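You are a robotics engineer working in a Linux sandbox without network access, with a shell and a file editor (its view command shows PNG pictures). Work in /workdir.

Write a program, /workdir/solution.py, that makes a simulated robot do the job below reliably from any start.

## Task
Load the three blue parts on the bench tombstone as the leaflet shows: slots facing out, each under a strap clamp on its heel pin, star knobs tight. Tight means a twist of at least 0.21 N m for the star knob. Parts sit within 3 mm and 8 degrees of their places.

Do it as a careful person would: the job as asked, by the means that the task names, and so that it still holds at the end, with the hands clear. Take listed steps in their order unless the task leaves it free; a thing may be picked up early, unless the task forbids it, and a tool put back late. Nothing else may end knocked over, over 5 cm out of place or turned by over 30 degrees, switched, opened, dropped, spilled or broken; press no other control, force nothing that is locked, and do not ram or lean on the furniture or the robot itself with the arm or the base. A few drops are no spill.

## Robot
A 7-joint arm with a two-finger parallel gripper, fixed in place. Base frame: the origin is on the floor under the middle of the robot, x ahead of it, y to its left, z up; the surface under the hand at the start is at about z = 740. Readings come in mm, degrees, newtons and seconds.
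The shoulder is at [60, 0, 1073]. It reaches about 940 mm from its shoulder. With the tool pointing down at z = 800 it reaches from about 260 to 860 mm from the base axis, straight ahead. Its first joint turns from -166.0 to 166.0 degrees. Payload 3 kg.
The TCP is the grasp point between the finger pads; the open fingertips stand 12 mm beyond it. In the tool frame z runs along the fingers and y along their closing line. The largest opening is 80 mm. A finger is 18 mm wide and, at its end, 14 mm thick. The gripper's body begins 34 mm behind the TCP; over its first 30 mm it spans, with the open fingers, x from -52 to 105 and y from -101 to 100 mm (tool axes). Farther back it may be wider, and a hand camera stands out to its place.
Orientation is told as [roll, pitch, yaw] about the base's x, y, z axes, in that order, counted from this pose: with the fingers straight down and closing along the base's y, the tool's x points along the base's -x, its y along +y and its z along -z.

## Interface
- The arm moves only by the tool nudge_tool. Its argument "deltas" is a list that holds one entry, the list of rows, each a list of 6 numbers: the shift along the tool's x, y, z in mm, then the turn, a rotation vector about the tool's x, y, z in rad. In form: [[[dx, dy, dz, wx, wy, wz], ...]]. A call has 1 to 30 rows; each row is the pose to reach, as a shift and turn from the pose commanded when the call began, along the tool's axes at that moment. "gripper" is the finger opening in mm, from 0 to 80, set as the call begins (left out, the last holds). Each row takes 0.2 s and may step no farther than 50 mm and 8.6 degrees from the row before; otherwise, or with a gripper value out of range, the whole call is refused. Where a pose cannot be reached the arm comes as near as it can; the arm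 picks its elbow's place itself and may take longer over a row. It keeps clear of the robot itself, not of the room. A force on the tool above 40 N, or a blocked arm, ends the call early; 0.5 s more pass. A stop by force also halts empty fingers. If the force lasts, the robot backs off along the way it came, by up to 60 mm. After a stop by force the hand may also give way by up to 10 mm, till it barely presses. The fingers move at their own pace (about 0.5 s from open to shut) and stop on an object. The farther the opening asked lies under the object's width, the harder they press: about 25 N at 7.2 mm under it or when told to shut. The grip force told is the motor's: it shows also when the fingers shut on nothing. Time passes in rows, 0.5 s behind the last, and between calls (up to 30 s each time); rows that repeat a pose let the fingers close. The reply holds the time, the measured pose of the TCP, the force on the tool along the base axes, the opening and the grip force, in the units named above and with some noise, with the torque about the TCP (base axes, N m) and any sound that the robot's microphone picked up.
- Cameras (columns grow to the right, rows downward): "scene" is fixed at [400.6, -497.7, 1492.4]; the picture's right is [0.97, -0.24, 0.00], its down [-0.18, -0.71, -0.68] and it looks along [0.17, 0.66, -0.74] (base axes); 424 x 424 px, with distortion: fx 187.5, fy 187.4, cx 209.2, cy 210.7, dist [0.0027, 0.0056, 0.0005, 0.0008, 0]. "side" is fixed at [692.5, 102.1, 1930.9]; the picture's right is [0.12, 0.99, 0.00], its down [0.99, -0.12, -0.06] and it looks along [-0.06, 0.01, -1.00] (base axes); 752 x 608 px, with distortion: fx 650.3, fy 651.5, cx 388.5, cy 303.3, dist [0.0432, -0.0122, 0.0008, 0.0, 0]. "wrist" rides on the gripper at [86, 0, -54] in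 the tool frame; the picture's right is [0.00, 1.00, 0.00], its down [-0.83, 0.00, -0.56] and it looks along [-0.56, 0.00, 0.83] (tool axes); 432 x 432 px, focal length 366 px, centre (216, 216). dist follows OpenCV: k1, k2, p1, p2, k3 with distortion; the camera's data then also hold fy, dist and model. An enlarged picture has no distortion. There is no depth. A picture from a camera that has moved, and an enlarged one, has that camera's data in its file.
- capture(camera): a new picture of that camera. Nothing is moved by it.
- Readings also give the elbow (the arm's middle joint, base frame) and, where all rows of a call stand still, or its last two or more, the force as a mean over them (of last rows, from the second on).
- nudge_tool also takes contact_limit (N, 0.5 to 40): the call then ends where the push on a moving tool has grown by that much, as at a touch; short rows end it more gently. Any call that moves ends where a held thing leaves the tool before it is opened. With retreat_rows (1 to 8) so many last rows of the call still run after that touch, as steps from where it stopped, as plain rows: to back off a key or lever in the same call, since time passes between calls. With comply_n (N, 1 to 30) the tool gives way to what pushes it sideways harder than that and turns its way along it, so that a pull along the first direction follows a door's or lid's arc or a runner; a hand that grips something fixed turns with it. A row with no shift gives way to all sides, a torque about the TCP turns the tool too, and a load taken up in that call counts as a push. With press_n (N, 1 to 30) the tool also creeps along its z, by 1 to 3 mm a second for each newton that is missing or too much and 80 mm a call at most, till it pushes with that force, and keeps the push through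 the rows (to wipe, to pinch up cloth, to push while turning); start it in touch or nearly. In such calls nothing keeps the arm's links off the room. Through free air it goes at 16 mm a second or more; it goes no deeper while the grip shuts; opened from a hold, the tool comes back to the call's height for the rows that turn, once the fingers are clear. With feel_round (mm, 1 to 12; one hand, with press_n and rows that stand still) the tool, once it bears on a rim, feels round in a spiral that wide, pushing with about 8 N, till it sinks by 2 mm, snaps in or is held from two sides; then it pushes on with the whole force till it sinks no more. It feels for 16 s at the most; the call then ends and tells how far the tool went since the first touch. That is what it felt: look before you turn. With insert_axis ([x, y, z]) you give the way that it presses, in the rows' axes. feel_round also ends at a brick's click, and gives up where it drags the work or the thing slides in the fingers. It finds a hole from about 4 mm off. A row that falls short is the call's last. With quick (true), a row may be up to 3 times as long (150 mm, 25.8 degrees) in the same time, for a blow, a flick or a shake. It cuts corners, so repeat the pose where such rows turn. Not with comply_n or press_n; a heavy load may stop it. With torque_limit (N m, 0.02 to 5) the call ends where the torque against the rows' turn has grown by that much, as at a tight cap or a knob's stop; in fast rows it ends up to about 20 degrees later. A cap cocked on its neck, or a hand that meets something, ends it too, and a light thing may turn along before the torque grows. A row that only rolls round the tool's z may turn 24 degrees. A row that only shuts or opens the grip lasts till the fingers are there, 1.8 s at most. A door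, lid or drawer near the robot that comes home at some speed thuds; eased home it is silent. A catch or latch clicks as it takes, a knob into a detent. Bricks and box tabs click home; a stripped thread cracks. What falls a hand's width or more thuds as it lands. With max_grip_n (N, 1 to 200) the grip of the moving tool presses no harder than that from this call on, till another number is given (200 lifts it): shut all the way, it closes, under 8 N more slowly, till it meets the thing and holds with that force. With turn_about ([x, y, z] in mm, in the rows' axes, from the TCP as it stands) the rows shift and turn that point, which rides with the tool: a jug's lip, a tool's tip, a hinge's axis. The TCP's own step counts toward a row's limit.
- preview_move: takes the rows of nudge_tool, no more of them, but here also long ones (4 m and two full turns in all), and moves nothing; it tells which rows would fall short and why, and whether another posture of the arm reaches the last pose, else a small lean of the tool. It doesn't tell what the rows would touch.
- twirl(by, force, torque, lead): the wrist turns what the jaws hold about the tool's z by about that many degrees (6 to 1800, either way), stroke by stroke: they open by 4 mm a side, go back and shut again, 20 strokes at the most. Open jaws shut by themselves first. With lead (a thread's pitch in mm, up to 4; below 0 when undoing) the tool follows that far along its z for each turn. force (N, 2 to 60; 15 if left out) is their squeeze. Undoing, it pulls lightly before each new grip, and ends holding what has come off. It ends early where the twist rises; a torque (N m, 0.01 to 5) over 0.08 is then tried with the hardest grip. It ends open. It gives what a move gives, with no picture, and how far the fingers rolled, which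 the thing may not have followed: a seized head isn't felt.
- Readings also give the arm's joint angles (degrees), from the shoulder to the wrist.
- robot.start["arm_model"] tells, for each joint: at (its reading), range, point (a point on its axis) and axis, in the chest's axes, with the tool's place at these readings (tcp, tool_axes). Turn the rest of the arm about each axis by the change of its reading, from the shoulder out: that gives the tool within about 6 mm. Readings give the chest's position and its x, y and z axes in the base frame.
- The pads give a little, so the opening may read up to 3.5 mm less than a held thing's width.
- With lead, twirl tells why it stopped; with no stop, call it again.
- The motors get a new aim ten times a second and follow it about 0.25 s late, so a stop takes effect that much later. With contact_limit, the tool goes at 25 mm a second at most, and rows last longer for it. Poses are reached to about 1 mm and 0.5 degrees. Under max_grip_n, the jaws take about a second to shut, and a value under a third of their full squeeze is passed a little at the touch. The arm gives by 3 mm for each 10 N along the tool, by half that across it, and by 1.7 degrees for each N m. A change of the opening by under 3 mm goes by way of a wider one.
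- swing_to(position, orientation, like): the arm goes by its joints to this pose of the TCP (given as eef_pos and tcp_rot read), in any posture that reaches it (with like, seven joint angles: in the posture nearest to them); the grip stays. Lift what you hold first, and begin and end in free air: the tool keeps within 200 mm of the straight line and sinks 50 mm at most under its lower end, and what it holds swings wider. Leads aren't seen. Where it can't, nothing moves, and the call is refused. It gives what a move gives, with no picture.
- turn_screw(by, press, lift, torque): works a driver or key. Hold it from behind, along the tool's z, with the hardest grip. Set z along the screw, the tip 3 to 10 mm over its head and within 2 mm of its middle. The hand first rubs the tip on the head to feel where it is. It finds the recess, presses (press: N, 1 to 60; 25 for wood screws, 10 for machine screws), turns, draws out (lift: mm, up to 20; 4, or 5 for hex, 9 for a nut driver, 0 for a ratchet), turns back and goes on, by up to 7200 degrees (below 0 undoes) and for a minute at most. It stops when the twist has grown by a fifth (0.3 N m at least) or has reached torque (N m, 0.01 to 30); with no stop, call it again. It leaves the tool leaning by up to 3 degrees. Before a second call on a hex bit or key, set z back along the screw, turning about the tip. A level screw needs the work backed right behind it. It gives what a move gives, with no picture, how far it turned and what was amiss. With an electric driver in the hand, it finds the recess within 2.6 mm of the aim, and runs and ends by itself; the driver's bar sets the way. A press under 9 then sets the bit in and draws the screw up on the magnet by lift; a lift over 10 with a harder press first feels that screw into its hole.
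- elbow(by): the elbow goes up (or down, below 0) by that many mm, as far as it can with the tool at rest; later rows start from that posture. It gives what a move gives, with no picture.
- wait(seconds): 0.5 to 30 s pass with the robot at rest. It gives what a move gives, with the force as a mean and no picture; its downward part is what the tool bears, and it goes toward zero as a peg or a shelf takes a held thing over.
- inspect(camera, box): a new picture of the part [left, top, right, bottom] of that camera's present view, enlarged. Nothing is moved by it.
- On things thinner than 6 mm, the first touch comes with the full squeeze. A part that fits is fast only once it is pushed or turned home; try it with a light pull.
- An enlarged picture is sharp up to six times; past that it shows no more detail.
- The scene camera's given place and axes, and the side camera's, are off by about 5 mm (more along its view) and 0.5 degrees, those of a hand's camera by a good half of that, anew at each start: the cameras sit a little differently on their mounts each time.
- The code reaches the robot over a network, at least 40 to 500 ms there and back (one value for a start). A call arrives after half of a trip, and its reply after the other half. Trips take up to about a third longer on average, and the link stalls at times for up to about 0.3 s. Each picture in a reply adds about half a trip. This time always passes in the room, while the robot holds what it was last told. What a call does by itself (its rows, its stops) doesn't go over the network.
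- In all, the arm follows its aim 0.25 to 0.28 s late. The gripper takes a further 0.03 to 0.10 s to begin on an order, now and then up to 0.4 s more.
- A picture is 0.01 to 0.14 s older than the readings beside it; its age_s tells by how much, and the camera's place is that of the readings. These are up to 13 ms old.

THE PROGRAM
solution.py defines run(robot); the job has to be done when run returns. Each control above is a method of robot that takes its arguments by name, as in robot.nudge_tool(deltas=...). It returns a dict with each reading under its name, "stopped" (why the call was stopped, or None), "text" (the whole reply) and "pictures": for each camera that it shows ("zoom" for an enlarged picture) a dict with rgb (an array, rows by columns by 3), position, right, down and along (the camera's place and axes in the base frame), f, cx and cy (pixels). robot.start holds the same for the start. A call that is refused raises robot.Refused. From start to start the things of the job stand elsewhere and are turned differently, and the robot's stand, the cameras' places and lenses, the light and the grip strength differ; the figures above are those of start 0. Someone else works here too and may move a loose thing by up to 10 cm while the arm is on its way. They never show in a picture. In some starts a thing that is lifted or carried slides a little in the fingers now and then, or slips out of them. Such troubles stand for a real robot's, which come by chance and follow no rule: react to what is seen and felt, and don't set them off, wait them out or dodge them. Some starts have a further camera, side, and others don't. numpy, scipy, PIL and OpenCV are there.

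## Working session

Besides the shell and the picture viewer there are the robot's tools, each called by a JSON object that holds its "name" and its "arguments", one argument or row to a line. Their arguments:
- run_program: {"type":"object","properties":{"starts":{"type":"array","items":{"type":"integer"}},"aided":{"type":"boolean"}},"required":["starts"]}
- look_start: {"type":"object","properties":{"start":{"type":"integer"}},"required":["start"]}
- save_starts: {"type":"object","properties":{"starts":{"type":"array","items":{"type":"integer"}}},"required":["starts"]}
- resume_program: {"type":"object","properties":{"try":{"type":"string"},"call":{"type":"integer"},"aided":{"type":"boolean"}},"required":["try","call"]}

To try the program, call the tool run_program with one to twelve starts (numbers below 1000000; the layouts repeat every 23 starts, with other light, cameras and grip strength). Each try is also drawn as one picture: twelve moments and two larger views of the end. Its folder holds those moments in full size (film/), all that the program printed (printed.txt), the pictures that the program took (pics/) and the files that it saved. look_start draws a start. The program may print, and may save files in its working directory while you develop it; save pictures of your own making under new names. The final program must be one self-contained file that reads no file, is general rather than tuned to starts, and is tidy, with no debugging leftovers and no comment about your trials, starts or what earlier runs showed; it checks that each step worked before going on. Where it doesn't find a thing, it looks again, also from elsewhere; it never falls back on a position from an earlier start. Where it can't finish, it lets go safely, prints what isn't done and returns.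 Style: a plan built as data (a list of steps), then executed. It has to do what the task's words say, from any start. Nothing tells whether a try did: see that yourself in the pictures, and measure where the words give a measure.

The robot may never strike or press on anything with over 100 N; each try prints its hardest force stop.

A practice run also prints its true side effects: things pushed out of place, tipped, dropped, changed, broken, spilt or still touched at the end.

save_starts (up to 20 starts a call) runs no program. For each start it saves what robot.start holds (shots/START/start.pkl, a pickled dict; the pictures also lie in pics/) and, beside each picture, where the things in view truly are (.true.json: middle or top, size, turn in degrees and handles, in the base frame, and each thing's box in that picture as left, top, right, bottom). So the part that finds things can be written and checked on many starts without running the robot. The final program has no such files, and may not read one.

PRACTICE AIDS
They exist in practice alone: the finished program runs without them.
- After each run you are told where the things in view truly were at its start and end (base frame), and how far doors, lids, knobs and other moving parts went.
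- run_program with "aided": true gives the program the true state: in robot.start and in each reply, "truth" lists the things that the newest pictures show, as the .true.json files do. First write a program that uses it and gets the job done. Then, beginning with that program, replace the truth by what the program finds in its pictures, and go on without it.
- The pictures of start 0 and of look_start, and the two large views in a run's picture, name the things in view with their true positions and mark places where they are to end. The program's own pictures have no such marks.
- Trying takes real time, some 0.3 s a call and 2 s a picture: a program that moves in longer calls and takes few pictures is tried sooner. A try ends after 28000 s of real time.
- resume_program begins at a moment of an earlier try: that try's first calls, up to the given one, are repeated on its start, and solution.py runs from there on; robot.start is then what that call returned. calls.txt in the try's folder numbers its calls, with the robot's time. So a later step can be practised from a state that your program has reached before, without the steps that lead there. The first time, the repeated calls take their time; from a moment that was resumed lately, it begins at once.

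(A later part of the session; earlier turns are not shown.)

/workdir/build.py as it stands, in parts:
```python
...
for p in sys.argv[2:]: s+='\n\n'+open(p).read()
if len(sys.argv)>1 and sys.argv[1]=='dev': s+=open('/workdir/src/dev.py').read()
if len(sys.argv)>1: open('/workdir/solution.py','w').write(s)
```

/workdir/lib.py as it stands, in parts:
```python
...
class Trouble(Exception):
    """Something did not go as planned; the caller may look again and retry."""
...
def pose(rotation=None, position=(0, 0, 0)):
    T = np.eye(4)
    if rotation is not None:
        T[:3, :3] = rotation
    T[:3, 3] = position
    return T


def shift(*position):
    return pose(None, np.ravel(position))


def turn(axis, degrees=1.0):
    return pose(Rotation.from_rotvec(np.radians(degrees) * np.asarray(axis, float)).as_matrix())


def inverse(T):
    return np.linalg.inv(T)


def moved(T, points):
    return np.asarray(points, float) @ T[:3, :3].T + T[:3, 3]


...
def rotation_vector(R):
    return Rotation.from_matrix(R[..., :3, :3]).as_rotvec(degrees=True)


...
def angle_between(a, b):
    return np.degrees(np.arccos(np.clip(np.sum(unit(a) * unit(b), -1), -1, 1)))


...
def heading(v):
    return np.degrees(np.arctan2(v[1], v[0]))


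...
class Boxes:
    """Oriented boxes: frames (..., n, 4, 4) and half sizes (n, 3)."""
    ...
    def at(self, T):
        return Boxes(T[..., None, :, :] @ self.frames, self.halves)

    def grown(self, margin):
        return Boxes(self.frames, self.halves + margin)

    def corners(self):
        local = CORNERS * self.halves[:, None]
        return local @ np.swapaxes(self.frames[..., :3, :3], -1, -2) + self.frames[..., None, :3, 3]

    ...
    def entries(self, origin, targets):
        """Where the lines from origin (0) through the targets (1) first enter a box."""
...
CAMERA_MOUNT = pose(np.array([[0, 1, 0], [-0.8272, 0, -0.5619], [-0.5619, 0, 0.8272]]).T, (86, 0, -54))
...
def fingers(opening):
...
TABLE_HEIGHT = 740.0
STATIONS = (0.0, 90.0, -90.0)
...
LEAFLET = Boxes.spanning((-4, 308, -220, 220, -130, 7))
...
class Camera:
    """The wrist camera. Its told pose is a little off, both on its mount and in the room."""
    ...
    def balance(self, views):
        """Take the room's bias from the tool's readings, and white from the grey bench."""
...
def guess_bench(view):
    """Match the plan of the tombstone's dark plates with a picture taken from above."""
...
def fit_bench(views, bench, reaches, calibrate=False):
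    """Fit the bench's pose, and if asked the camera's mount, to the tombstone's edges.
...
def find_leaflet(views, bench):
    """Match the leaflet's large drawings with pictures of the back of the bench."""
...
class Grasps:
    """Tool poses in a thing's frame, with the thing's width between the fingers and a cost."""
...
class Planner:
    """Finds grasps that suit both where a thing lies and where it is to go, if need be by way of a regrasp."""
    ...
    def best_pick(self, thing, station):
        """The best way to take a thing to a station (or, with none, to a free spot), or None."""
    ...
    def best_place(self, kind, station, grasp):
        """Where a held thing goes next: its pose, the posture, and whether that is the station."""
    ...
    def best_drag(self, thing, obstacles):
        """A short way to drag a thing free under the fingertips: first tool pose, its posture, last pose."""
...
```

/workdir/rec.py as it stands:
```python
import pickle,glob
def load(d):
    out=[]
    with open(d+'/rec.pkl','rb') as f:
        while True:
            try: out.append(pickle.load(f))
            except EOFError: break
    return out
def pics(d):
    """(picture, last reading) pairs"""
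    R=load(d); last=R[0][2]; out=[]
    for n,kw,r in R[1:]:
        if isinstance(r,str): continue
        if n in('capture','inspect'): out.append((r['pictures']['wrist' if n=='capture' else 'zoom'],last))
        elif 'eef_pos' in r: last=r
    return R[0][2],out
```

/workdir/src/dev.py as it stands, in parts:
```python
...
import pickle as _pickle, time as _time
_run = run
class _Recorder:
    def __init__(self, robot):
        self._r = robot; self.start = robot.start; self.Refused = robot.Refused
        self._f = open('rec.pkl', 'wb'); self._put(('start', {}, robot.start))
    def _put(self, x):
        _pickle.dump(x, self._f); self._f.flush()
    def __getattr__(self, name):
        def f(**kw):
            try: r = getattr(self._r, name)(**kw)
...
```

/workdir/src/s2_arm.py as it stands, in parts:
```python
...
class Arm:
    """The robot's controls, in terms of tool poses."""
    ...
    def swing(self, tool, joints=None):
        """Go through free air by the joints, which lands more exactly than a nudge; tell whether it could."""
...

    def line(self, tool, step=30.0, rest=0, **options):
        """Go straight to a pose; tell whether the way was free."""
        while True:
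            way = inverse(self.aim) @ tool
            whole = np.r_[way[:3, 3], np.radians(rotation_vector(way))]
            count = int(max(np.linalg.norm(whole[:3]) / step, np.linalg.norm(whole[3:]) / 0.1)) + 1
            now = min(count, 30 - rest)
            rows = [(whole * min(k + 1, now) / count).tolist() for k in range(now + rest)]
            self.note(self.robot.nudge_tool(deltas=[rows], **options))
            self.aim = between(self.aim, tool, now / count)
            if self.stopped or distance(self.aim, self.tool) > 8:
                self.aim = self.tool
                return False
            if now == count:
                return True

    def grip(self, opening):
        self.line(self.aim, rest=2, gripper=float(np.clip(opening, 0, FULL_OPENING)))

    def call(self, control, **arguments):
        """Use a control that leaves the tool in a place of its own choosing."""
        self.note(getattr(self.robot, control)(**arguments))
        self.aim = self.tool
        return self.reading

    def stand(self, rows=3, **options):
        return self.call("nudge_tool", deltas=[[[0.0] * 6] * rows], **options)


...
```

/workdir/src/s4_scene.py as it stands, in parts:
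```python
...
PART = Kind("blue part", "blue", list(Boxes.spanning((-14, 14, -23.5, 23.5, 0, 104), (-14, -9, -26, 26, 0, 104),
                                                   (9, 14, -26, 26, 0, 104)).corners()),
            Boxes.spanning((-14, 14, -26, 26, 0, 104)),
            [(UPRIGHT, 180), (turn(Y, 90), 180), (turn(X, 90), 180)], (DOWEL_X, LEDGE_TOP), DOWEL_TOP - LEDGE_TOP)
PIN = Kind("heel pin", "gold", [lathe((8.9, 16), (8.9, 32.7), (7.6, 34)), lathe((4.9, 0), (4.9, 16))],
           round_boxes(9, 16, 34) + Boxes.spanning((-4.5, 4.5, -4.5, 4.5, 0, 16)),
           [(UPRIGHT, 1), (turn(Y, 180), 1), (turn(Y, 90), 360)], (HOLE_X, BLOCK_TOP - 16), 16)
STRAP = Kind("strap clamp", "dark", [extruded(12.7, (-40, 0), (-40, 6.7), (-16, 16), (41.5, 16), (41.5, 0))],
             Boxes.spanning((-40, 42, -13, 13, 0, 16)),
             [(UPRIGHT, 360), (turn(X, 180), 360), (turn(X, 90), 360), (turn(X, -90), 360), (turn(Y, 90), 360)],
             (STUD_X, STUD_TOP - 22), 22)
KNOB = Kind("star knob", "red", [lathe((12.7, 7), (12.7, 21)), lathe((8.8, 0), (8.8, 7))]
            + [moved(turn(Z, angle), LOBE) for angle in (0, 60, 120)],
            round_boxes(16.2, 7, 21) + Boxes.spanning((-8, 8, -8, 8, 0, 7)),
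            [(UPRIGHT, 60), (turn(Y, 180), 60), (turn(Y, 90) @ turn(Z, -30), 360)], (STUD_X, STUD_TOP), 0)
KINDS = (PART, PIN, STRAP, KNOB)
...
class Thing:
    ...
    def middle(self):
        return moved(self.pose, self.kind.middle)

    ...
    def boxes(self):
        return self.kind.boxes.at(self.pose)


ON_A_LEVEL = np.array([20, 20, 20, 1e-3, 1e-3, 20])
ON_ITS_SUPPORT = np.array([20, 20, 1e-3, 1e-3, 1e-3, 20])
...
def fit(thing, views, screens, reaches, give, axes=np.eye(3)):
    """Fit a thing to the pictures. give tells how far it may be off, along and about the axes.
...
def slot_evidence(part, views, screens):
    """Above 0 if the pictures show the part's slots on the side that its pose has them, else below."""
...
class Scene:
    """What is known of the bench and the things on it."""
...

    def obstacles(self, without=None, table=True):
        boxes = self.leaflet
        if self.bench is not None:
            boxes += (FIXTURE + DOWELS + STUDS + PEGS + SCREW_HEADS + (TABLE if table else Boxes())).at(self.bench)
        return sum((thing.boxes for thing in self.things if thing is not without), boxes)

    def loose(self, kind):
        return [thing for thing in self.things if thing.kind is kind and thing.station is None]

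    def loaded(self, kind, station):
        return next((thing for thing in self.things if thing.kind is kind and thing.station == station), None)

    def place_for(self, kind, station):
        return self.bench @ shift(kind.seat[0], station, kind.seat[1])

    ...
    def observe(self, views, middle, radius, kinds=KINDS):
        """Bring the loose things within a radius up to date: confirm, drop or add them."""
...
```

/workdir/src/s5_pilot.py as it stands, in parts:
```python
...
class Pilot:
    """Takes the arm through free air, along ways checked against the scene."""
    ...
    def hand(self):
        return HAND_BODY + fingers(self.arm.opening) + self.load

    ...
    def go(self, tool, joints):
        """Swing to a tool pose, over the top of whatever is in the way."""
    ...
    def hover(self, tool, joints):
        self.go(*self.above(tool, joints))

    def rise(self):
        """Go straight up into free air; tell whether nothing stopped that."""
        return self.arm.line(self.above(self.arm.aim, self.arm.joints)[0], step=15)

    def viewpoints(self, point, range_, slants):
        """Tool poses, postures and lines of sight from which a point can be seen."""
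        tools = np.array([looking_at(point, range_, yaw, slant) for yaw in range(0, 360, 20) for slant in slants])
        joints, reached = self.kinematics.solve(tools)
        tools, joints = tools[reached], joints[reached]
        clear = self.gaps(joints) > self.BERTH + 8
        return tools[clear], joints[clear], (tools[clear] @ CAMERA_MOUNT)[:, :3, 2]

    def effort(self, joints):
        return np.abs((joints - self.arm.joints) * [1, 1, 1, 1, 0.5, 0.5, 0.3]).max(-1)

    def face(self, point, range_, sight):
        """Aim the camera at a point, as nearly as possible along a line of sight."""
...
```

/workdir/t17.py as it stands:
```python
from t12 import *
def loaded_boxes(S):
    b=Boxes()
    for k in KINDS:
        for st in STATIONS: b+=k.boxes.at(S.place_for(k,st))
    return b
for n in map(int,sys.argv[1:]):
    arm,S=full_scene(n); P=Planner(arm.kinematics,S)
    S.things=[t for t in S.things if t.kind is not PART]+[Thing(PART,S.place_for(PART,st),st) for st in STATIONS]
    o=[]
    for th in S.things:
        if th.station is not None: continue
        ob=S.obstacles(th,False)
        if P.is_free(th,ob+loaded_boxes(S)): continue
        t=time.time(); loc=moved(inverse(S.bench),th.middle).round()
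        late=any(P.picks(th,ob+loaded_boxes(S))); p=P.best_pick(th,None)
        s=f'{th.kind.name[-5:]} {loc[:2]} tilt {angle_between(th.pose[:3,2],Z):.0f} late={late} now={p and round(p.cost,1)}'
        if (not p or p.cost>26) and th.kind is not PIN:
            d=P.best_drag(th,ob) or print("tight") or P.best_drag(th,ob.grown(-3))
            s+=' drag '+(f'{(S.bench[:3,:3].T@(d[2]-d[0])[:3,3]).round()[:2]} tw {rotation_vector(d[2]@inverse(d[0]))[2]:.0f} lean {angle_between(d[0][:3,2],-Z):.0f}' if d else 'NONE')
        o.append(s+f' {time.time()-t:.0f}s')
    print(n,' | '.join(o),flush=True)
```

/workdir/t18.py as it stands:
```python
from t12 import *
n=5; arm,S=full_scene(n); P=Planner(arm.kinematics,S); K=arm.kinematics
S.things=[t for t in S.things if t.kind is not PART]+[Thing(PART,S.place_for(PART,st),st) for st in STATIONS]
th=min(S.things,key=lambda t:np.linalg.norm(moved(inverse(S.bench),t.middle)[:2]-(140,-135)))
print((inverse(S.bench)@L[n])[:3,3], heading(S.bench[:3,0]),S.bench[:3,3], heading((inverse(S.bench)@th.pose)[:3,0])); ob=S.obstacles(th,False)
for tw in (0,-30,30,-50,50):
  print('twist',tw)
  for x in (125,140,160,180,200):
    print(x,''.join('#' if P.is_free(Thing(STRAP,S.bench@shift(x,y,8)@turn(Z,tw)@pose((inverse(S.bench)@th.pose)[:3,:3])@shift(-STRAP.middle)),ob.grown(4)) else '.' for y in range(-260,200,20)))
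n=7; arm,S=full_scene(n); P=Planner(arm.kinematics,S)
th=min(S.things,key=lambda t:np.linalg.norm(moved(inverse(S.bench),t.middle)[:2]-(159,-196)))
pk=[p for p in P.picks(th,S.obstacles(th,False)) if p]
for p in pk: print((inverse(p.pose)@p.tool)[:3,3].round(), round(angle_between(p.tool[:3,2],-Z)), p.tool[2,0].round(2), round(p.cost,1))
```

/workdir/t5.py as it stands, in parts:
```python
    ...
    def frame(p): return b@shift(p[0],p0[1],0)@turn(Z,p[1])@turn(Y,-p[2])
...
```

```bash
cd /workdir; cat > src/s7_eyes.py <<'E'


# ---------------------------------------------------------------- looking

class Eyes:
    """Takes the pictures that keep the scene up to date."""

    ROUND_THE_BLOCK = ((0, 0), (0.3, -0.5), (0.6, 0), (0.3, 0.5), (-0.3, 0))
    # Spots in the bench frame to look at, with the slant of the line of sight.
    SWEEPS = ([(110, y, 0, 0) for y in (330, 40, -220, -480)] + [(-160, y, 0, 0) for y in (-480, -220, 40, 330)],
              [(-200, y, -0.2, 0.3) for y in (450, 180, -90, -360)] + [(60, y, 0.3, -0.3) for y in (-420, -150, 120, 390)],
              [(0, y, 0.5, 0.2) for y in (480, 240, 0, -240, -480)] + [(200, y, 0.1, -0.2) for y in (-480, -160, 160, 480)])

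    def __init__(self, pilot):
        self.pilot, self.scene = pilot, pilot.scene
        self.camera = Camera(pilot.arm)

    def look(self, spot, range_, slant=(0, 0), span=None):
        """A picture of a spot of the bench frame."""
        point = moved(self.scene.bench, spot)
        self.pilot.face(point, range_, self.scene.bench[:3, :3] @ [*slant, -1])
        return self.camera.take(point if span else None, span)

    def sweep(self, number):
        return [self.look((x, y, 0), 520, slant) for x, y, *slant in self.SWEEPS[number % len(self.SWEEPS)]]

    def find_bench(self):
        """Find the tombstone and the leaflet, calibrate the camera, and return the pictures used."""
        for ahead, bearing in [(ahead, bearing) for ahead in (650, 500) for bearing in (5, -35, 45, -75, 85)]:
            self.pilot.face(moved(turn(Z, bearing), [ahead, 0, TABLE_HEIGHT]), 560, -Z)
            view = self.camera.take()
            self.camera.balance([view])
            bench, share = fit_bench([view], guess_bench(view)[1], (10, 6, 4, 3, 2))
            if share > 0.6:
                break
        else:
            raise Trouble("the tombstone was not found")
        self.scene.bench = bench
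        views = [self.look((20, 0, 100), 400, slant) for slant in self.ROUND_THE_BLOCK] + self.sweep(0)
        self.camera.balance(views)
        self.scene.bench, share = fit_bench(views, bench, (12, 10, 8, 6, 4, 3, 2, 1.5, 1.5), calibrate=True)
        score, board = find_leaflet(views[2:3] + views[5:9], self.scene.bench)
        log(f"bench {self.scene.bench[:3, 3].round(1)} {heading(self.scene.bench[:3, 0]):.1f} share {share:.2f} leaflet {score:.2f}")
        if share < 0.5 or score < 0.35:
            raise Trouble("the tombstone or the leaflet is not seen clearly")
        self.scene.leaflet = LEAFLET.at(board)
        return views

    def survey(self, views=()):
        """Look over the table, from more and more sides until all things are accounted for."""
        views = list(views)
        for number in range(len(self.SWEEPS)):
            if number or not views:
                views += self.sweep(number)
            self.scene.observe(views, self.scene.bench[:3, 3], 2000)
            log("survey " + str([len(self.scene.loose(kind)) for kind in KINDS]))
            if not any(self.scene.missing(kind) for kind in KINDS):
                break

    def examine(self, point, count=3):
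        """Look closely at the things round a point, from several sides."""
        tools, joints, sights = self.pilot.viewpoints(point, 330, (-30, -15, 0, 15, 30, 42))
        screens = self.scene.screens("dark", *self.scene.near(point, 20)[:1]).before + self.scene.leaflet
        unhidden = screens.grown(4).entries(point + 6 * Z, (tools @ CAMERA_MOUNT)[:, :3, 3]) > 1
        views = []
        for _ in range(count if len(tools) else 0):
            apart = np.min([angle_between(sights, view.frame[:3, 2]) for view in views] + [np.full(len(tools), 50)], 0)
            slant = np.minimum(angle_between(sights, -Z), 30)
            best = np.argmax(apart + 0.4 * slant + 60 * unhidden - 0.15 * self.pilot.effort(joints))
            self.pilot.go(tools[best], joints[best])
            views.append(self.camera.take(point, 290))
        self.scene.observe(views, point, 125)

    def confirm(self, thing):
        """With the hand just over a thing: the shift and turn that it is off by, or None if it is not there."""
        view = self.camera.take(thing.middle, 2 * thing.kind.radius + 30)
        fitted, share = fit(thing, [view], self.scene.screens(thing.kind.colour, thing), (4, 3, 2, 1.5), ON_ITS_SUPPORT)
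        log(f"  confirm {share:.2f} {(fitted.middle - thing.middle).round(1)} {rotation_vector(fitted.pose @ inverse(thing.pose))[2]:.1f}")
        return fitted.pose @ inverse(thing.pose) if share > 0.4 else None

    def in_hand(self, held):
        """A held thing (its pose in the tool frame) as it really sits between the fingers, or None."""
        tool = self.pilot.arm.tool
        thing = Thing(held.kind, tool @ held.pose)
        view = self.camera.take(thing.middle, 2 * thing.kind.radius + 30)
        screens = self.scene.screens(thing.kind.colour)
        firm = fit(thing, [view], screens, (2, 1.5, 1), np.array([0.7, 0.3, 0.3, 0.3, 0.7, 0.5]), tool[:3, :3])
        slid = fit(thing, [view], screens, (12, 9, 6, 4, 3, 2, 1.5, 1), np.array([8, 0.3, 8, 0.5, 15, 1]), tool[:3, :3])
        for name, (fitted, share) in (("firm", firm), ("slid", slid)):
            log(f"  {name} {share:.2f} {((fitted.middle - thing.middle) @ tool[:3, :3]).round(2)} {(rotation_vector(fitted.pose @ inverse(thing.pose)) @ tool[:3, :3]).round(1)}")
        fitted, share = slid if slid[1] > firm[1] + 0.1 else firm
        return Thing(held.kind, inverse(tool) @ fitted.pose) if share > 0.3 else None

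    def inspect(self):
        """Look at all that is loaded; what is not as it should be counts as loose or lost again."""
        views = [self.look((15, 0, 140), 380, slant, 330) for slant in ((0.7, 0.4), (0.7, -0.4), (0, 0), (-0.45, 0))]
        for thing in [thing for thing in self.scene.things if thing.station is not None]:
            screens = self.scene.screens(thing.kind.colour, thing)
            fitted, share = fit(thing, views, screens, (4, 3, 2, 1.5), ON_A_LEVEL)
            off = inverse(self.scene.place_for(thing.kind, thing.station)) @ fitted.pose
            log(f"  {thing.kind.name} {thing.station} {share:.2f} {off[:3, 3].round(1)} {heading(off[:3, 0]):.1f}"
                + (f" slots {slot_evidence(fitted, views, screens):.2f}" if thing.kind is PART else ""))
E
cat > src/s8_job.py <<'E'


# ---------------------------------------------------------------- handling

class Hands:
    """Takes things, sets them down and fits them."""

    TOUCH = 5.0
    TIGHTENING_TORQUE = 0.3
    THREAD_PITCH = 1.25

    def __init__(self, eyes):
        self.eyes, self.pilot, self.scene, self.arm = eyes, eyes.pilot, eyes.scene, eyes.pilot.arm
        self.held = None
        self.width = 0.0

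    def hold(self, held):
        """Note what is in the hand, with its pose in the tool frame."""
        self.held = held
        self.pilot.load = held.boxes if held else Boxes()

    def grasp(self):
        return Grasps(inverse(self.held.pose)[None], np.array([self.width]), np.zeros(1))

    def shortfall(self, tool, step):
        """Go gently to a tool pose; tell how far above it something stopped the hand."""
        self.arm.line(tool, step=step, contact_limit=self.TOUCH)
        if self.held and self.arm.opening < self.width - 6:
            raise Trouble(f"the {self.held.kind.name} slipped out")
        return self.arm.tool[2, 3] - tool[2, 3]

    def lower(self, tool, step=10.0):
        if self.shortfall(tool, step) > 2.5:
            raise Trouble("something is in the way")

    def come_over(self, thing, tool, joints):
        """Bring the fingertips just over a thing, look once more, and return the tool pose put right."""
        self.pilot.hover(tool, joints)
        tips = fingers(self.arm.opening).at(tool).corners()[..., 2].min()
        lift = shift((np.vstack(thing.pieces)[:, 2].max() - tips + 14) * Z)
        self.lower(lift @ tool)
        correction = self.eyes.confirm(thing)
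        if correction is None:
            raise Trouble(f"the {thing.kind.name} is not where it was")
        self.pilot.align(lift @ correction @ tool)
        return correction @ tool

    def take(self, pick):
        thing = pick.thing
        self.arm.grip(pick.opening)
        tool = self.come_over(thing, pick.tool, pick.joints)
        self.lower(tool, 3.0)
        self.arm.grip(0)
        log(f"  gripped {self.arm.opening} off {(inverse(tool) @ self.arm.tool)[:3, 3].round(1)}")
        if abs(self.arm.opening - pick.grasp.widths[0] + 0.5) > 3.5:
            self.arm.grip(pick.opening)
            raise Trouble(f"the fingers did not shut well on the {thing.kind.name}")
        miss = (inverse(tool) @ self.arm.tool)[:3, 3] * [1, 0, 1]
        self.scene.things.remove(thing)
        self.width = self.arm.opening
        self.hold(Thing(thing.kind, shift(-miss) @ inverse(pick.grasp.frames[0])))
        if not self.pilot.rise():
            raise Trouble(f"the {thing.kind.name} did not come up well")

    def drag(self, thing, first, joints, last):
        """Press the shut fingertips on a thing and draw it over the table."""
        self.arm.grip(0)
        tool = self.come_over(thing, first, joints)
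        if abs(self.shortfall(shift(-4 * Z) @ tool, 1.5) - 4) > 3:
            raise Trouble(f"the fingertips did not meet the top of the {thing.kind.name}")
        press = dict(press_n=10 if thing.kind is STRAP else 6, insert_axis=(-tool[2, :3]).tolist())
        self.arm.stand(5, **press)
        self.arm.line(last @ inverse(first) @ self.arm.aim, step=9, turn_step=2, **press)
        thing.pose = self.arm.tool @ inverse(first) @ thing.pose
        self.arm.stand(1)
        self.pilot.rise()

    def come_with(self, plan):
        """Bring the held thing over the pose that a plan gives for its grasp, however it has slid."""
        for _ in range(3):
            target, joints, final = plan(self.grasp())
            tool = target @ inverse(self.held.pose)
            self.pilot.hover(tool, joints)
            seen = self.eyes.in_hand(self.held)
            if seen is None:
                raise Trouble(f"the {self.held.kind.name} is not seen in the hand")
            change = seen.pose @ inverse(self.held.pose)
            self.hold(seen)
            if np.linalg.norm(change[:3, 3]) < 2.5 and np.linalg.norm(rotation_vector(change)) < 3:
                return target, final
        raise Trouble(f"the {self.held.kind.name} keeps sliding")

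    def let_go(self, pose_, station=None):
        self.scene.things.append(Thing(self.held.kind, pose_, station))
        self.hold(None)
        self.arm.grip(self.width + 2 * Planner.RELEASE_GAP)

    def set_down(self, target):
        tool = target @ inverse(self.held.pose)
        self.lower(shift(10 * Z) @ tool)
        self.pilot.align(shift(8 * Z) @ tool)
        if self.shortfall(shift(-2 * Z) @ tool, 1.0) > 8:
            raise Trouble("something is in the way")
        self.let_go(target)
        self.pilot.rise()

    def insert(self, target, station):
        """Slide the held thing on its dowel or stud or into its hole, and let go only once it is well in."""
        kind = self.held.kind
        seat = self.scene.place_for(kind, station)
        tool = target @ inverse(self.held.pose)
        early = moved(target, kind.points)[:, 2].min() - seat[2, 3]
        entry = shift((kind.depth - early + 3.5) * Z) @ tool
        if kind is PART:
            off_the_face = shift(-5 * seat[:3, 0])
            self.arm.line(shift(*(off_the_face @ entry)[:2, 3], self.arm.aim[2, 3]) @ pose(entry[:3, :3]))
            self.lower(off_the_face @ shift(2 * Z) @ entry)
        else:
            self.lower(shift(5 * Z) @ entry)
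        self.pilot.align(entry)
        log(f"  entry off {(self.arm.tool - entry)[:3, 3].round(1)}")
        beyond = 0 if kind is PIN else 2.5
        left = self.shortfall(shift(-beyond * Z) @ tool, 1.0) - beyond + early
        log(f"  left {left:.1f} early {early:.1f} off {(self.arm.tool - tool)[:3, 3].round(1)} force {self.arm.reading['ft_force']}")
        if kind is not KNOB and left > kind.depth - 4.5:
            reading = self.arm.stand(3, press_n=8, feel_round=3, insert_axis=(-tool[2, :3]).tolist())
            left = self.arm.tool[2, 3] - tool[2, 3] + early
            log(f"  felt: left {left:.1f} off {(self.arm.tool - tool)[:3, 3].round(1)} {reading['text'].splitlines()[-1]}")
            if left > kind.depth - 4.5:
                raise Trouble(f"the {kind.name} did not go in")
        if kind is KNOB:
            self.start_thread()
        self.let_go(seat, station)
        if kind is KNOB:
            self.screw_down()
        self.pilot.rise()

    def start_thread(self):
        before = self.arm.tool
        self.arm.stand(4, press_n=4)
        self.arm.line(self.arm.aim @ turn(Z, 120), press_n=4, turn_step=12)
        log(f"  turned {(self.arm.tool - before)[:3, 3].round(1)} {self.arm.reading['ft_force']} {self.arm.reading['wrist_torque']} {self.arm.stopped} {self.arm.joints}")
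        self.arm.stand(1)
        free = self.arm.line(shift(4 * Z) @ self.arm.aim, step=0.5, contact_limit=7)
        log(f"  pulled {free} {(self.arm.tool - before)[:3, 3].round(1)} {self.arm.reading['ft_force']}")

    def screw_down(self):
        for _ in range(4):
            reading = self.arm.call("twirl", by=1800, force=15, torque=self.TIGHTENING_TORQUE, lead=self.THREAD_PITCH)
            log(f"  twirl z {self.arm.tool[2, 3]:.1f} " + " | ".join(reading["text"].splitlines()[12:]))
            if reading["fingers rolled"] < 1700:
                break
        self.arm.grip(0)
        before = self.arm.tool
        self.arm.line(self.arm.aim @ turn(Z, 30), turn_step=1, torque_limit=0.25)
        log(f"  test {rotation_vector(inverse(before) @ self.arm.tool).round(1)} {self.arm.reading['wrist_torque']} {self.arm.stopped} {self.arm.opening}")
        self.arm.grip(self.arm.opening + 10)


# ---------------------------------------------------------------- the job

@dataclass(frozen=True)
class Step:
    action: str
    kind: Kind = None
    station: float = None

    def __str__(self):
        where = "" if self.station is None else f" at the {dict(zip(STATIONS, ('middle', 'left', 'right')))[self.station]} station"
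        return self.action + (f" {self.kind.name}" if self.kind else "") + where


def layer(kind):
    return [Step("load", kind, station) for station in STATIONS] + [Step("inspect", kind)]


PLAN = ([Step("survey")] + layer(PART) + [Step("clear")] + layer(PIN) + layer(STRAP) + layer(KNOB))
TRIES_PER_STEP = 12


class Job:
    """Carries out the steps of the plan."""

    def __init__(self, robot):
        self.arm, self.scene = Arm(robot), Scene()
        self.pilot = Pilot(self.arm, self.scene)
        self.eyes = Eyes(self.pilot)
        self.hands = Hands(self.eyes)
        self.planner = Planner(self.arm.kinematics, self.scene)
        self.finished = set()

    def is_done(self, step):
        return self.scene.loaded(step.kind, step.station) if step.action == "load" else step in self.finished

    def survey(self, step):
        self.eyes.survey(self.eyes.find_bench())
        self.finished.add(step)

    def inspect(self, step):
        self.eyes.inspect()
        self.finished.add(step)

    def clear(self, step):
        """Bring out what the arm could no longer reach once the tombstone is loaded."""
        fixed = self.scene.obstacles(*self.scene.things, table=False)
        full = sum((kind.boxes.at(self.scene.place_for(kind, station)) for kind in KINDS for station in STATIONS), fixed)
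        for thing in self.scene.things:
            if thing.station is None and not any(self.planner.picks(thing, full.grown(1))):
                log(f"  clearing {thing.kind.name}")
                return self.move(thing, None)
        self.finished.add(step)

    def load(self, step):
        if not self.hands.held:
            if self.scene.missing(step.kind):
                self.eyes.survey()
            things = self.scene.loose(step.kind)
            if not things:
                raise Trouble(f"no {step.kind.name} is to be seen")
            picks = [self.planner.best_pick(thing, step.station) for thing in things]
            return self.move(things[int(np.argmin([pick.cost if pick else np.inf for pick in picks]))], step.station)
        self.deliver(step.station if self.hands.held.kind is step.kind else None)

    def move(self, thing, station):
        """Take a thing one stage on its way to a station or, with none, to a free spot."""
        self.eyes.examine(thing.middle)
        found = [other for other in self.scene.near(thing.middle, 130) if other.kind is thing.kind]
        if not found:
            raise Trouble(f"the {thing.kind.name} is gone from its place")
        thing = found[0]
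        pick = self.planner.best_pick(thing, station)
        if pick is None:
            return self.make_room(thing)
        log(f"  {thing.kind.name} at {thing.middle.round(1)} cost {pick.cost:.1f} lean {angle_between(pick.tool[:3, 2], -Z):.0f} grasp {pick.grasp.frames[0][:3, 3].round(1)}")
        self.hands.take(pick)
        self.deliver(station)

    def make_room(self, thing):
        """Drag a thing that is hemmed in to where it can be taken, or else take a neighbour away."""
        obstacles = self.scene.obstacles(thing, table=False)
        if np.ptp(np.vstack(thing.pieces)[:, 2]) < 30:
            for margin in (0, -3):
                drag = self.planner.best_drag(thing, obstacles.grown(margin))
                if drag:
                    log(f"  dragging {thing.kind.name} by {(drag[2] - drag[0])[:3, 3].round()}")
                    return self.hands.drag(thing, *drag)
        for other in self.scene.near(thing.middle, 170)[1:]:
            if self.planner.best_pick(other, None):
                return self.move(other, None)
        raise Trouble(f"the {thing.kind.name} cannot be reached")

    def deliver(self, station):
        kind = self.hands.held.kind
        target, final = self.hands.come_with(lambda grasp: self.planner.best_place(kind, station, grasp))
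        if final:
            self.hands.insert(target, station)
        else:
            log(f"  staging at {target[:3, 3].round()}")
            self.hands.set_down(target)

    def recover(self):
        """Get back into free air, and take note if the hand has lost what it held."""
        self.arm.stand(2)
        if self.hands.held and self.arm.opening < self.hands.width - 6:
            self.hands.hold(None)
        self.pilot.rise()

    def withdraw(self):
        self.eyes.look((-120, 0, 0), 480)


def run(robot):
    job = Job(robot)
    tries = dict.fromkeys(PLAN, 0)
    while pending := [step for step in PLAN if not job.is_done(step)]:
        step = pending[0]
        tries[step] += 1
        if tries[step] > TRIES_PER_STEP:
            break
        log(f"{step} ({job.arm.reading['clock']:.0f} s)")
        try:
            getattr(job, step.action)(step)
        except Trouble as trouble:
            print(f"{step}: {trouble}")
            job.recover()
    job.withdraw()
    print("Not done: " + "; ".join(map(str, pending)) if pending else "The tombstone is loaded.")
E
python3 - <<'E'
def sub(f,a,b):
    s=open(f).read(); assert a in s,(f,a); open(f,'w').write(s.replace(a,b))
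f='src/s4_scene.py'
sub(f,'def obstacles(self, without=None, table=True):','def obstacles(self, *without, table=True):')
sub(f,'for thing in self.things if thing is not without), boxes)','for thing in self.things if thing not in without), boxes)')
sub(f,'''    def loaded(self''','''    def missing(self, kind):
        return sum(thing.kind is kind for thing in self.things) < len(STATIONS)

    def near(self, point, radius):
        """The loose things within a radius of a point, the nearest first."""
        apart = {thing: np.linalg.norm(thing.middle - point) for thing in self.things if thing.station is None}
        return sorted((thing for thing in apart if apart[thing] < radius), key=apart.get)

    def loaded(self''')
sub('src/s2_arm.py','def line(self, tool, step=30.0, rest=0, **options):','def line(self, tool, step=30.0, turn_step=5.0, rest=0, **options):')
sub('src/s2_arm.py','np.linalg.norm(whole[3:]) / 0.1)','np.linalg.norm(whole[3:]) / np.radians(turn_step))')
sub('src/s5_pilot.py','''    def rise(self):''','''    def align(self, tool):
        """Make a short move that ends as exactly as the arm can."""
        if not self.arm.swing(tool):
            self.arm.line(tool, step=3)

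    def rise(self):''')
s=open('src/dev.py').read()
s=s.replace("_run = run\n","""_run = run
_logf = open('log.txt', 'w')
def log(text):
    _logf.write(text + '\\n'); _logf.flush()
_print = print
def print(*a):
    _print(*a); log('!! ' + ' '.join(map(str, a)))
""")
open('src/dev.py','w').write(s)
E
sed -i 's/S.obstacles(th,False)/S.obstacles(th,table=False)/g' t17.py t18.py t14.py; python3 build.py dev; python3 -c "import lib"
```

```text
(no output)
```

{"name": "run_program", "arguments": {
  "starts": [0]
}}

```text
start 0: the program ran to its end; ended at 651 s after 362 calls; force stops 0; side effects: ts clamp1 is still touched; picture: runs/018_start0/film.png
truly, at the start (base frame, mm): blue part middle [780.0, 286.0, 792.0], turned -103.0 degrees; heel pin middle [759.0, -91.0, 757.0], turned -56.0 degrees; strap clamp middle [505.0, 1.0, 748.0], turned 7.0 degrees; blue part middle [611.0, 483.0, 792.0], turned -86.0 degrees; heel pin middle [541.0, -400.0, 757.0], turned 15.0 degrees; strap clamp middle [404.0, -79.0, 748.0], turned -110.0 degrees; blue part middle [658.0, 397.0, 804.0], turned 86.0 degrees; heel pin middle [724.0, -172.0, 757.0], turned 29.0 degrees; strap clamp middle [755.0, -279.0, 748.0], turned 22.0 degrees; star knob middle [820.0, -163.0, 750.0], turned -80.0 degrees; star knob middle [831.0, -280.0, 750.0], turned -17.0 degrees; star knob middle [448.0, -176.0, 750.0], turned -90.0 degrees
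truly, at the end (base frame, mm): blue part middle [636.0, 20.0, 850.0], turned -91.0 degrees; heel pin middle [696.0, 20.0, 889.0], turned 23.0 degrees; strap clamp middle [505.0, 1.0, 748.0], turned 7.0 degrees; blue part middle [635.0, 200.0, 850.0], turned -89.0 degrees; heel pin middle [696.0, 110.0, 889.0], turned -40.0 degrees; strap clamp middle [548.0, 142.0, 1123.0], turned -30.0 degrees; blue part middle [635.0, 110.0, 850.0], turned -92.0 degrees; heel pin middle [696.0, 200.0, 889.0], turned -67.0 degrees; strap clamp middle [666.0, 111.0, 910.0], turned -90.0 degrees; star knob middle [820.0, -163.0, 750.0], turned -80.0 degrees; star knob middle [831.0, -280.0, 750.0], turned -17.0 degrees; star knob middle [448.0, -176.0, 750.0], turned -90.0 degrees
load strap clamp at the left station: the strap clamp is not seen in the hand
load strap clamp at the left station: the strap clamp is not seen in the hand
load strap clamp at the left station: the strap clamp is not seen in the hand
load strap clamp at the left station: the strap clamp is not seen in the hand
load strap clamp at the left station: the strap clamp is not seen in the hand
load strap clamp at the left station: the strap clamp is not seen in the hand
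load strap clamp at the left station: the strap clamp is not seen in the hand
load strap clamp at the left station: the strap clamp is not seen in the hand
load strap clamp at the left station: the strap clamp is not seen in the hand
load strap clamp at the left station: the strap clamp is not seen in the hand
load strap clamp at the left station: the strap clamp is not seen in the hand
load strap clamp at the left station: the strap clamp is not seen in the hand
Not done: load strap clamp at the left station; load strap clamp at the right station; inspect strap clamp; load star knob at the middle station; load star knob at the left station; load star knob at the right station; inspect star knob
```

```bash
cd /workdir
head -150 runs/018_start0/log.txt
```

```text
survey (0 s)
bench [650.3 110.1 740.1] 0.0 share 0.92 leaflet 0.61
survey [3, 3, 3, 3]
load blue part at the middle station (36 s)
  blue part at [658.  397.8 804. ] cost 0.8 lean 0 grasp [ 0.  0. 86.]
  confirm 0.78 [-0.3 -0.7 -0. ] -0.1
  gripped 51.7 off [ 1.2 -0.   0.4]
  firm 0.87 [-0.85 -0.02  0.02] [-0. -0.  0.]
  slid 0.97 [-3.01  0.3   2.83] [-0.2  0.8  0.2]
  staging at [350. 430. 740.]
load blue part at the middle station (109 s)
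  blue part at [350.9 430.1 792. ] cost 0.8 lean 0 grasp [ 0.  0. 18.]
  confirm 0.85 [-0.5  0.5 -0. ] 0.8
  gripped 51.7 off [ 0.9 -1.1  0.4]
  firm 0.86 [-0.33 -0.15  0.06] [ 0.1  0.3 -0. ]
  slid 0.93 [-1.26 -0.23  2.41] [ 0.2 -0.1 -0.1]
  entry off [-0.9  0.1  0.5]
  left 16.2 early 0.0 off [-0.9 -0.1 16.2] force [-3.8, 0.3, -0.7]
  felt: left 0.8 off [-5.3 -0.9  0.8] stopped in row 3: it sank and bears again, or is held from two sides; the commanded pose is now the measured one
load blue part at the left station (157 s)
  blue part at [611.5 482.1 792. ] cost 0.8 lean 8 grasp [ 0.  0. 86.]
  confirm 0.74 [-0.4  0.7 -0. ] -1.4
  gripped 51.9 off [ 1.2 -0.3  0.5]
  firm 0.82 [-0.8   0.06 -0.01] [-0.  -0.1 -0.1]
  slid 0.95 [-2.35  0.24  2.12] [-0.2  0.2 -0.2]
  firm 0.95 [-0.04 -0.07  0.  ] [ 0. -0. -0.]
  slid 0.95 [-0.07 -0.06  0.26] [ 0.1 -0.2 -0. ]
  staging at [350. 430. 740.]
load blue part at the left station (212 s)
  blue part at [349.9 428.  792. ] cost 0.8 lean 7 grasp [ 0.  0. 86.]
  confirm 0.72 [ 0.1 -0.  -0. ] -0.4
  gripped 51.7 off [-1.2 -0.1 -0.3]
  firm 0.89 [-0.85  0.    0.01] [ 0.  0. -0.]
  slid 0.94 [-2.17  0.01  2.08] [ 0.1  0.2 -0.2]
  entry off [-0.2  0.1 -0. ]
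  left 16.6 early 0.0 off [-0.2 -0.1 16.6] force [-0.2, 0.3, -0.6]
  felt: left -0.2 off [-1.9 -1.3 -0.2] chest axes: [[1.0, 0.0, 0.0001], [0.0, 1.0, -0.0002], [-0.0001, 0.0002, 1.0]]
load blue part at the right station (274 s)
  blue part at [779.8 285.9 792. ] cost 1.6 lean 0 grasp [ 0.  0. 18.]
  confirm 0.74 [-0.2  0.3 -0. ] 1.7
  gripped 52.1 off [-0.5  0.2  0.4]
  firm 0.87 [-0.68  0.13  0.02] [-0.  -0.1  0.1]
  slid 0.94 [-1.73  0.28  1.82] [-0.1  0.2  0.2]
  entry off [-0.5  0.1 -0.7]
  left 12.6 early 0.0 off [-0.7  0.  12.6] force [-1.3, -0.1, -0.8]
  felt: left -0.6 off [-1.4 -0.4 -0.6] chest axes: [[1.0, 0.0, 0.0002], [0.0, 1.0, -0.0001], [-0.0002, 0.0001, 1.0]]
inspect blue part (339 s)
  blue part 0.0 0.87 [-0.4  0.3 -1.2] -1.6 slots 1.82
  blue part 90.0 0.84 [-0.1 -0.1 -1.5] 1.1 slots 1.77
  blue part -90.0 0.81 [-0.1 -0.5 -1. ] -0.6 slots 1.91
clear (359 s)
load heel pin at the middle station (359 s)
  heel pin at [ 540.5 -399.5  757. ] cost 1.1 lean 0 grasp [-0.  0. 32.]
  confirm 0.97 [ 0.6  0.6 -0. ] 3.7
  gripped 17.0 off [-0.9 -0.3  1.5]
  firm 0.60 [-0.18  0.03 -0.  ] [-0.  -0.1 -0. ]
  slid 0.68 [-1.93  0.07  1.04] [-0.  -0.2 -0. ]
  entry off [-0.4  0.4  0. ]
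  left 1.5 early 2.0 off [ 0.5  0.1 -0.5] force [1.8, -0.2, -0.6]
load heel pin at the left station (419 s)
  heel pin at [ 723.6 -171.9  757. ] cost 1.1 lean 0 grasp [-0.  0. 32.]
  confirm 0.97 [-0.1  0.5 -0. ] 3.4
  gripped 17.0 off [-0.3 -0.5 -0.9]
  firm 0.62 [-0.16  0.08  0.  ] [-0.  -0.1 -0. ]
  slid 0.85 [-3.24  0.17  1.86] [-0.1  0.8 -0. ]
  firm 0.92 [ 0.14 -0.12  0.06] [ 0. -0.  0.]
  slid 0.92 [-0.23 -0.12  0.37] [0.1 0.3 0. ]
  entry off [ 0.   0.4 -0.1]
  left 15.4 early 2.0 off [-0.3 -0.2 13.4] force [-0.1, 0.0, -0.5]
  felt: left -0.7 off [ 2.7  0.2 -2.7] stopped in row 3: it sank and bears again, or is held from two sides; the commanded pose is now the measured one
load heel pin at the right station (475 s)
  heel pin at [759.  -91.3 757. ] cost 1.4 lean 8 grasp [ 0.9  0.  31.9]
  confirm 0.92 [ 0.2 -0.3 -0. ] 6.0
  gripped 17.1 off [ 1.4  1.  -0.5]
  firm 0.69 [-0.04 -0.09  0.06] [ 0.  -0.1  0. ]
  slid 0.84 [-3.27 -0.09  2.19] [0.  0.8 0. ]
  firm 0.52 [ 0.24 -0.01  0.04] [0. 0. 0.]
  slid 0.52 [ 0.4  -0.01  0.03] [0.  0.2 0. ]
  entry off [-0.  -0.2 -0. ]
  left 14.3 early 2.0 off [ 0.1 -0.1 12.3] force [-0.3, -0.1, -0.1]
  felt: left -1.9 off [ 3.3 -0.5 -3.9] stopped in row 3: it sank and bears again, or is held from two sides; the commanded pose is now the measured one
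inspect heel pin (525 s)
  blue part 0.0 0.86 [-0.3  0.4 -1.1] -1.7 slots 1.82
  blue part 90.0 0.83 [ 0.1  0.  -1.4] 1.0 slots 1.78
  blue part -90.0 0.81 [-0.  -0.4 -0.8] -0.7 slots 1.91
  heel pin 0.0 0.79 [-0.6 -0.3  0.1] 5.4
  heel pin 90.0 0.74 [-0.5 -0.   0.2] -6.7
  heel pin -90.0 0.71 [-0.3  0.5  0.2] 0.4
load strap clamp at the middle station (542 s)
  strap clamp at [ 755.1 -279.4  748. ] cost 0.8 lean 0 grasp [ 2.   0.  14.5]
  confirm 0.68 [-0.2  0.3 -0. ] 0.0
  gripped 26.1 off [ 0.1 -0.6 -0. ]
  firm 0.36 [-0.41  0.04 -0.07] [0.  0.2 0. ]
  slid 0.39 [-0.26  0.01 -0.58] [-0.   0.8  0.1]
  entry off [0.4 0.2 0.3]
  left -1.6 early 0.0 off [ 0.   0.5 -1.6] force [2.9, -1.9, -2.2]
load strap clamp at the left station (586 s)
  strap clamp at [404.4 -78.4 748. ] cost 1.0 lean 7 grasp [ 2.8  0.  14.4]
  confirm 0.87 [ 0.1 -0.3 -0. ] 0.0
  gripped 25.7 off [ 0.4 -0.1  0.4]
  firm 0.00 [0. 0. 0.] [ 0. -0.  0.]
  slid 0.00 [0. 0. 0.] [ 0. -0.  0.]
!! load strap clamp at the left station: the strap clamp is not seen in the hand
load strap clamp at the left station (619 s)
  firm 0.00 [0. 0. 0.] [ 0. -0.  0.]
  slid 0.00 [0. 0. 0.] [ 0. -0.  0.]
!! load strap clamp at the left station: the strap clamp is not seen in the hand
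load strap clamp at the left station (622 s)
  firm 0.00 [0. 0. 0.] [ 0. -0.  0.]
  slid 0.00 [0. 0. 0.] [ 0. -0.  0.]
!! load strap clamp at the left station: the strap clamp is not seen in the hand
load strap clamp at the left station (625 s)
  firm 0.00 [0. 0. 0.] [ 0. -0.  0.]
  slid 0.00 [0. 0. 0.] [ 0. -0.  0.]
!! load strap clamp at the left station: the strap clamp is not seen in the hand
load strap clamp at the left station (628 s)
  firm 0.00 [0. 0. 0.] [ 0. -0.  0.]
  slid 0.00 [0. 0. 0.] [ 0. -0.  0.]
!! load strap clamp at the left station: the strap clamp is not seen in the hand
load strap clamp at the left station (630 s)
  firm 0.00 [0. 0. 0.] [ 0. -0.  0.]
  slid 0.00 [0. 0. 0.] [ 0. -0.  0.]
!! load strap clamp at the left station: the strap clamp is not seen in the hand
load strap clamp at the left station (633 s)
  firm 0.00 [0. 0. 0.] [ 0. -0.  0.]
  slid 0.00 [0. 0. 0.] [ 0. -0.  0.]
!! load strap clamp at the left station: the strap clamp is not seen in the hand
load strap clamp at the left station (636 s)
  firm 0.00 [0. 0. 0.] [ 0. -0.  0.]
  slid 0.00 [0. 0. 0.] [ 0. -0.  0.]
!! load strap clamp at the left station: the strap clamp is not seen in the hand
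load strap clamp at the left station (638 s)
  firm 0.00 [0. 0. 0.] [ 0. -0.  0.]
  slid 0.00 [0. 0. 0.] [ 0. -0.  0.]
!! load strap clamp at the left station: the strap clamp is not seen in the hand
load strap clamp at the left station (641 s)
  firm 0.00 [0. 0. 0.] [ 0. -0.  0.]
  slid 0.00 [0. 0. 0.] [ 0. -0.  0.]
!! load strap clamp at the left station: the strap clamp is not seen in the hand
load strap clamp at the left station (644 s)
  firm 0.00 [0. 0. 0.] [ 0. -0.  0.]
  slid 0.00 [0. 0. 0.] [ 0. -0.  0.]
!! load strap clamp at the left station: the strap clamp is not seen in the hand
load strap clamp at the left station (646 s)
  firm 0.00 [0. 0. 0.] [ 0. -0.  0.]
  slid 0.00 [0. 0. 0.] [ 0. -0.  0.]
!! load strap clamp at the left station: the strap clamp is not seen in the hand
!! Not done: load strap clamp at the left station; load strap clamp at the right station; inspect strap clamp; load star knob at the middle station; load star knob at the left station; load star knob at the right station; inspect star knob
```

```bash
cd /workdir; cat > replay.py <<'E'
"""Replay a recorded run through the present lib up to the first differing call; hooks can capture data."""
import lib, pickle, sys, time
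from rec import load
import numpy as np
class End(Exception): pass
class Fake:
    class Refused(Exception): pass
    def __init__(s,d,strict=False):
        s.R=load(d); s.start=s.R[0][2]; s.i=1
    def __getattr__(s,name):
        def f(**kw):
            if s.i>=len(s.R) or s.R[s.i][0]!=name: raise End(f'{s.i} {name}')
            r=s.R[s.i][2]; s.i+=1
            if isinstance(r,str): raise s.Refused(r)
            return r
        return f
E
python3 - <<'E'
from rec import *
R=load('runs/018_start0')
import collections
print(open('runs/018_start0/calls.txt').read()[:1500])
t=0; tot=collections.Counter(); cnt=collections.Counter()
for n,kw,r in R[1:]:
    cnt[n]+=1
print(cnt)
E
ls -la --time-style=full-iso runs/018_start0/ | head; ls runs/018_start0/pics | wc -l
```

```text
1 2.5 s swing_to
2 4.7 s swing_to
3 4.8 s capture
4 7.0 s swing_to
5 7.0 s capture
6 8.5 s swing_to
7 8.7 s capture
8 11.8 s swing_to
9 11.9 s capture
10 14.4 s swing_to
11 14.4 s capture
12 16.6 s swing_to
13 18.6 s swing_to
14 18.7 s capture
15 20.3 s swing_to
16 20.4 s capture
17 22.8 s swing_to
18 22.9 s capture
19 24.2 s swing_to
20 24.2 s capture
21 26.5 s swing_to
22 26.6 s capture
23 29.0 s swing_to
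24 29.1 s capture
25 31.9 s swing_to
26 31.9 s capture
27 34.1 s swing_to
28 34.1 s capture
29 36.2 s swing_to
30 36.2 s capture
31 58.0 s swing_to
32 58.3 s inspect
33 61.4 s swing_to
34 61.4 s inspect
35 62.4 s swing_to
36 64.6 s swing_to
37 66.8 s swing_to
38 68.9 s swing_to
39 71.1 s swing_to
40 71.2 s inspect
41 73.7 s nudge_tool
42 75.8 s swing_to
43 77.9 s swing_to
44 80.0 s swing_to
45 82.1 s swing_to
46 83.3 s nudge_tool
47 83.3 s inspect
48 84.2 s swing_to
49 87.7 s nudge_tool
50 89.1 s nudge_tool
51 91.3 s nudge_tool
52 94.3 s swing_to
53 96.9 s swing_to
54 97.0 s capture
55 102.4 s nudge_tool
56 103.2 s swing_to
57 106.1 s nudge_tool
58 107.4 s nudge_tool
59 108.8 s nudge_tool
60 111.5 s swing_to
61 111.5 s inspect
62 114.6 s swing_to
63 114.6 s inspect
64 117.3 s swing_to
65 119.9 s swing_to
66 120.0 s inspect
67 122.7 s nudge_tool
68 125.4 s swing_to
69 126.7 s nudge_tool
70 126.7 s inspect
71 127.5 s swing_to
72 131.1 s nudge_tool
73 132.5 s nudge_tool
74 134.9 s nudge_tool
75 137.7 s swing_to
76 137.7 s capture
77 138.6 s nudge_tool
78 144.3 s nudge_tool
79
Counter({'swing_to': 157, 'nudge_tool': 118, 'inspect': 53, 'capture': 34})
total 51604
drwxr-xr-x  4 agent agent     4096 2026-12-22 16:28:47.671446842 +0000 .
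drwxr-xr-x 38 agent agent     4096 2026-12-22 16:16:00.991418820 +0000 ..
-rw-r--r--  1 agent agent     7582 1970-01-01 00:00:00.000000000 +0000 calls.txt
drwxr-xr-x  2 agent agent     4096 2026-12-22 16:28:47.623446840 +0000 film
-rw-r--r--  1 agent agent  1111200 1970-01-01 00:00:00.000000000 +0000 film.png
-rw-r--r--  1 agent agent     7659 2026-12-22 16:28:19.183445801 +0000 log.txt
drwxr-xr-x  2 agent agent    12288 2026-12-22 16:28:19.176724002 +0000 pics
-rw-r--r--  1 agent agent     1173 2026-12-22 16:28:19.183445801 +0000 printed.txt
-rw-r--r--  1 agent agent 51594031 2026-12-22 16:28:19.183445801 +0000 rec.pkl
180
```

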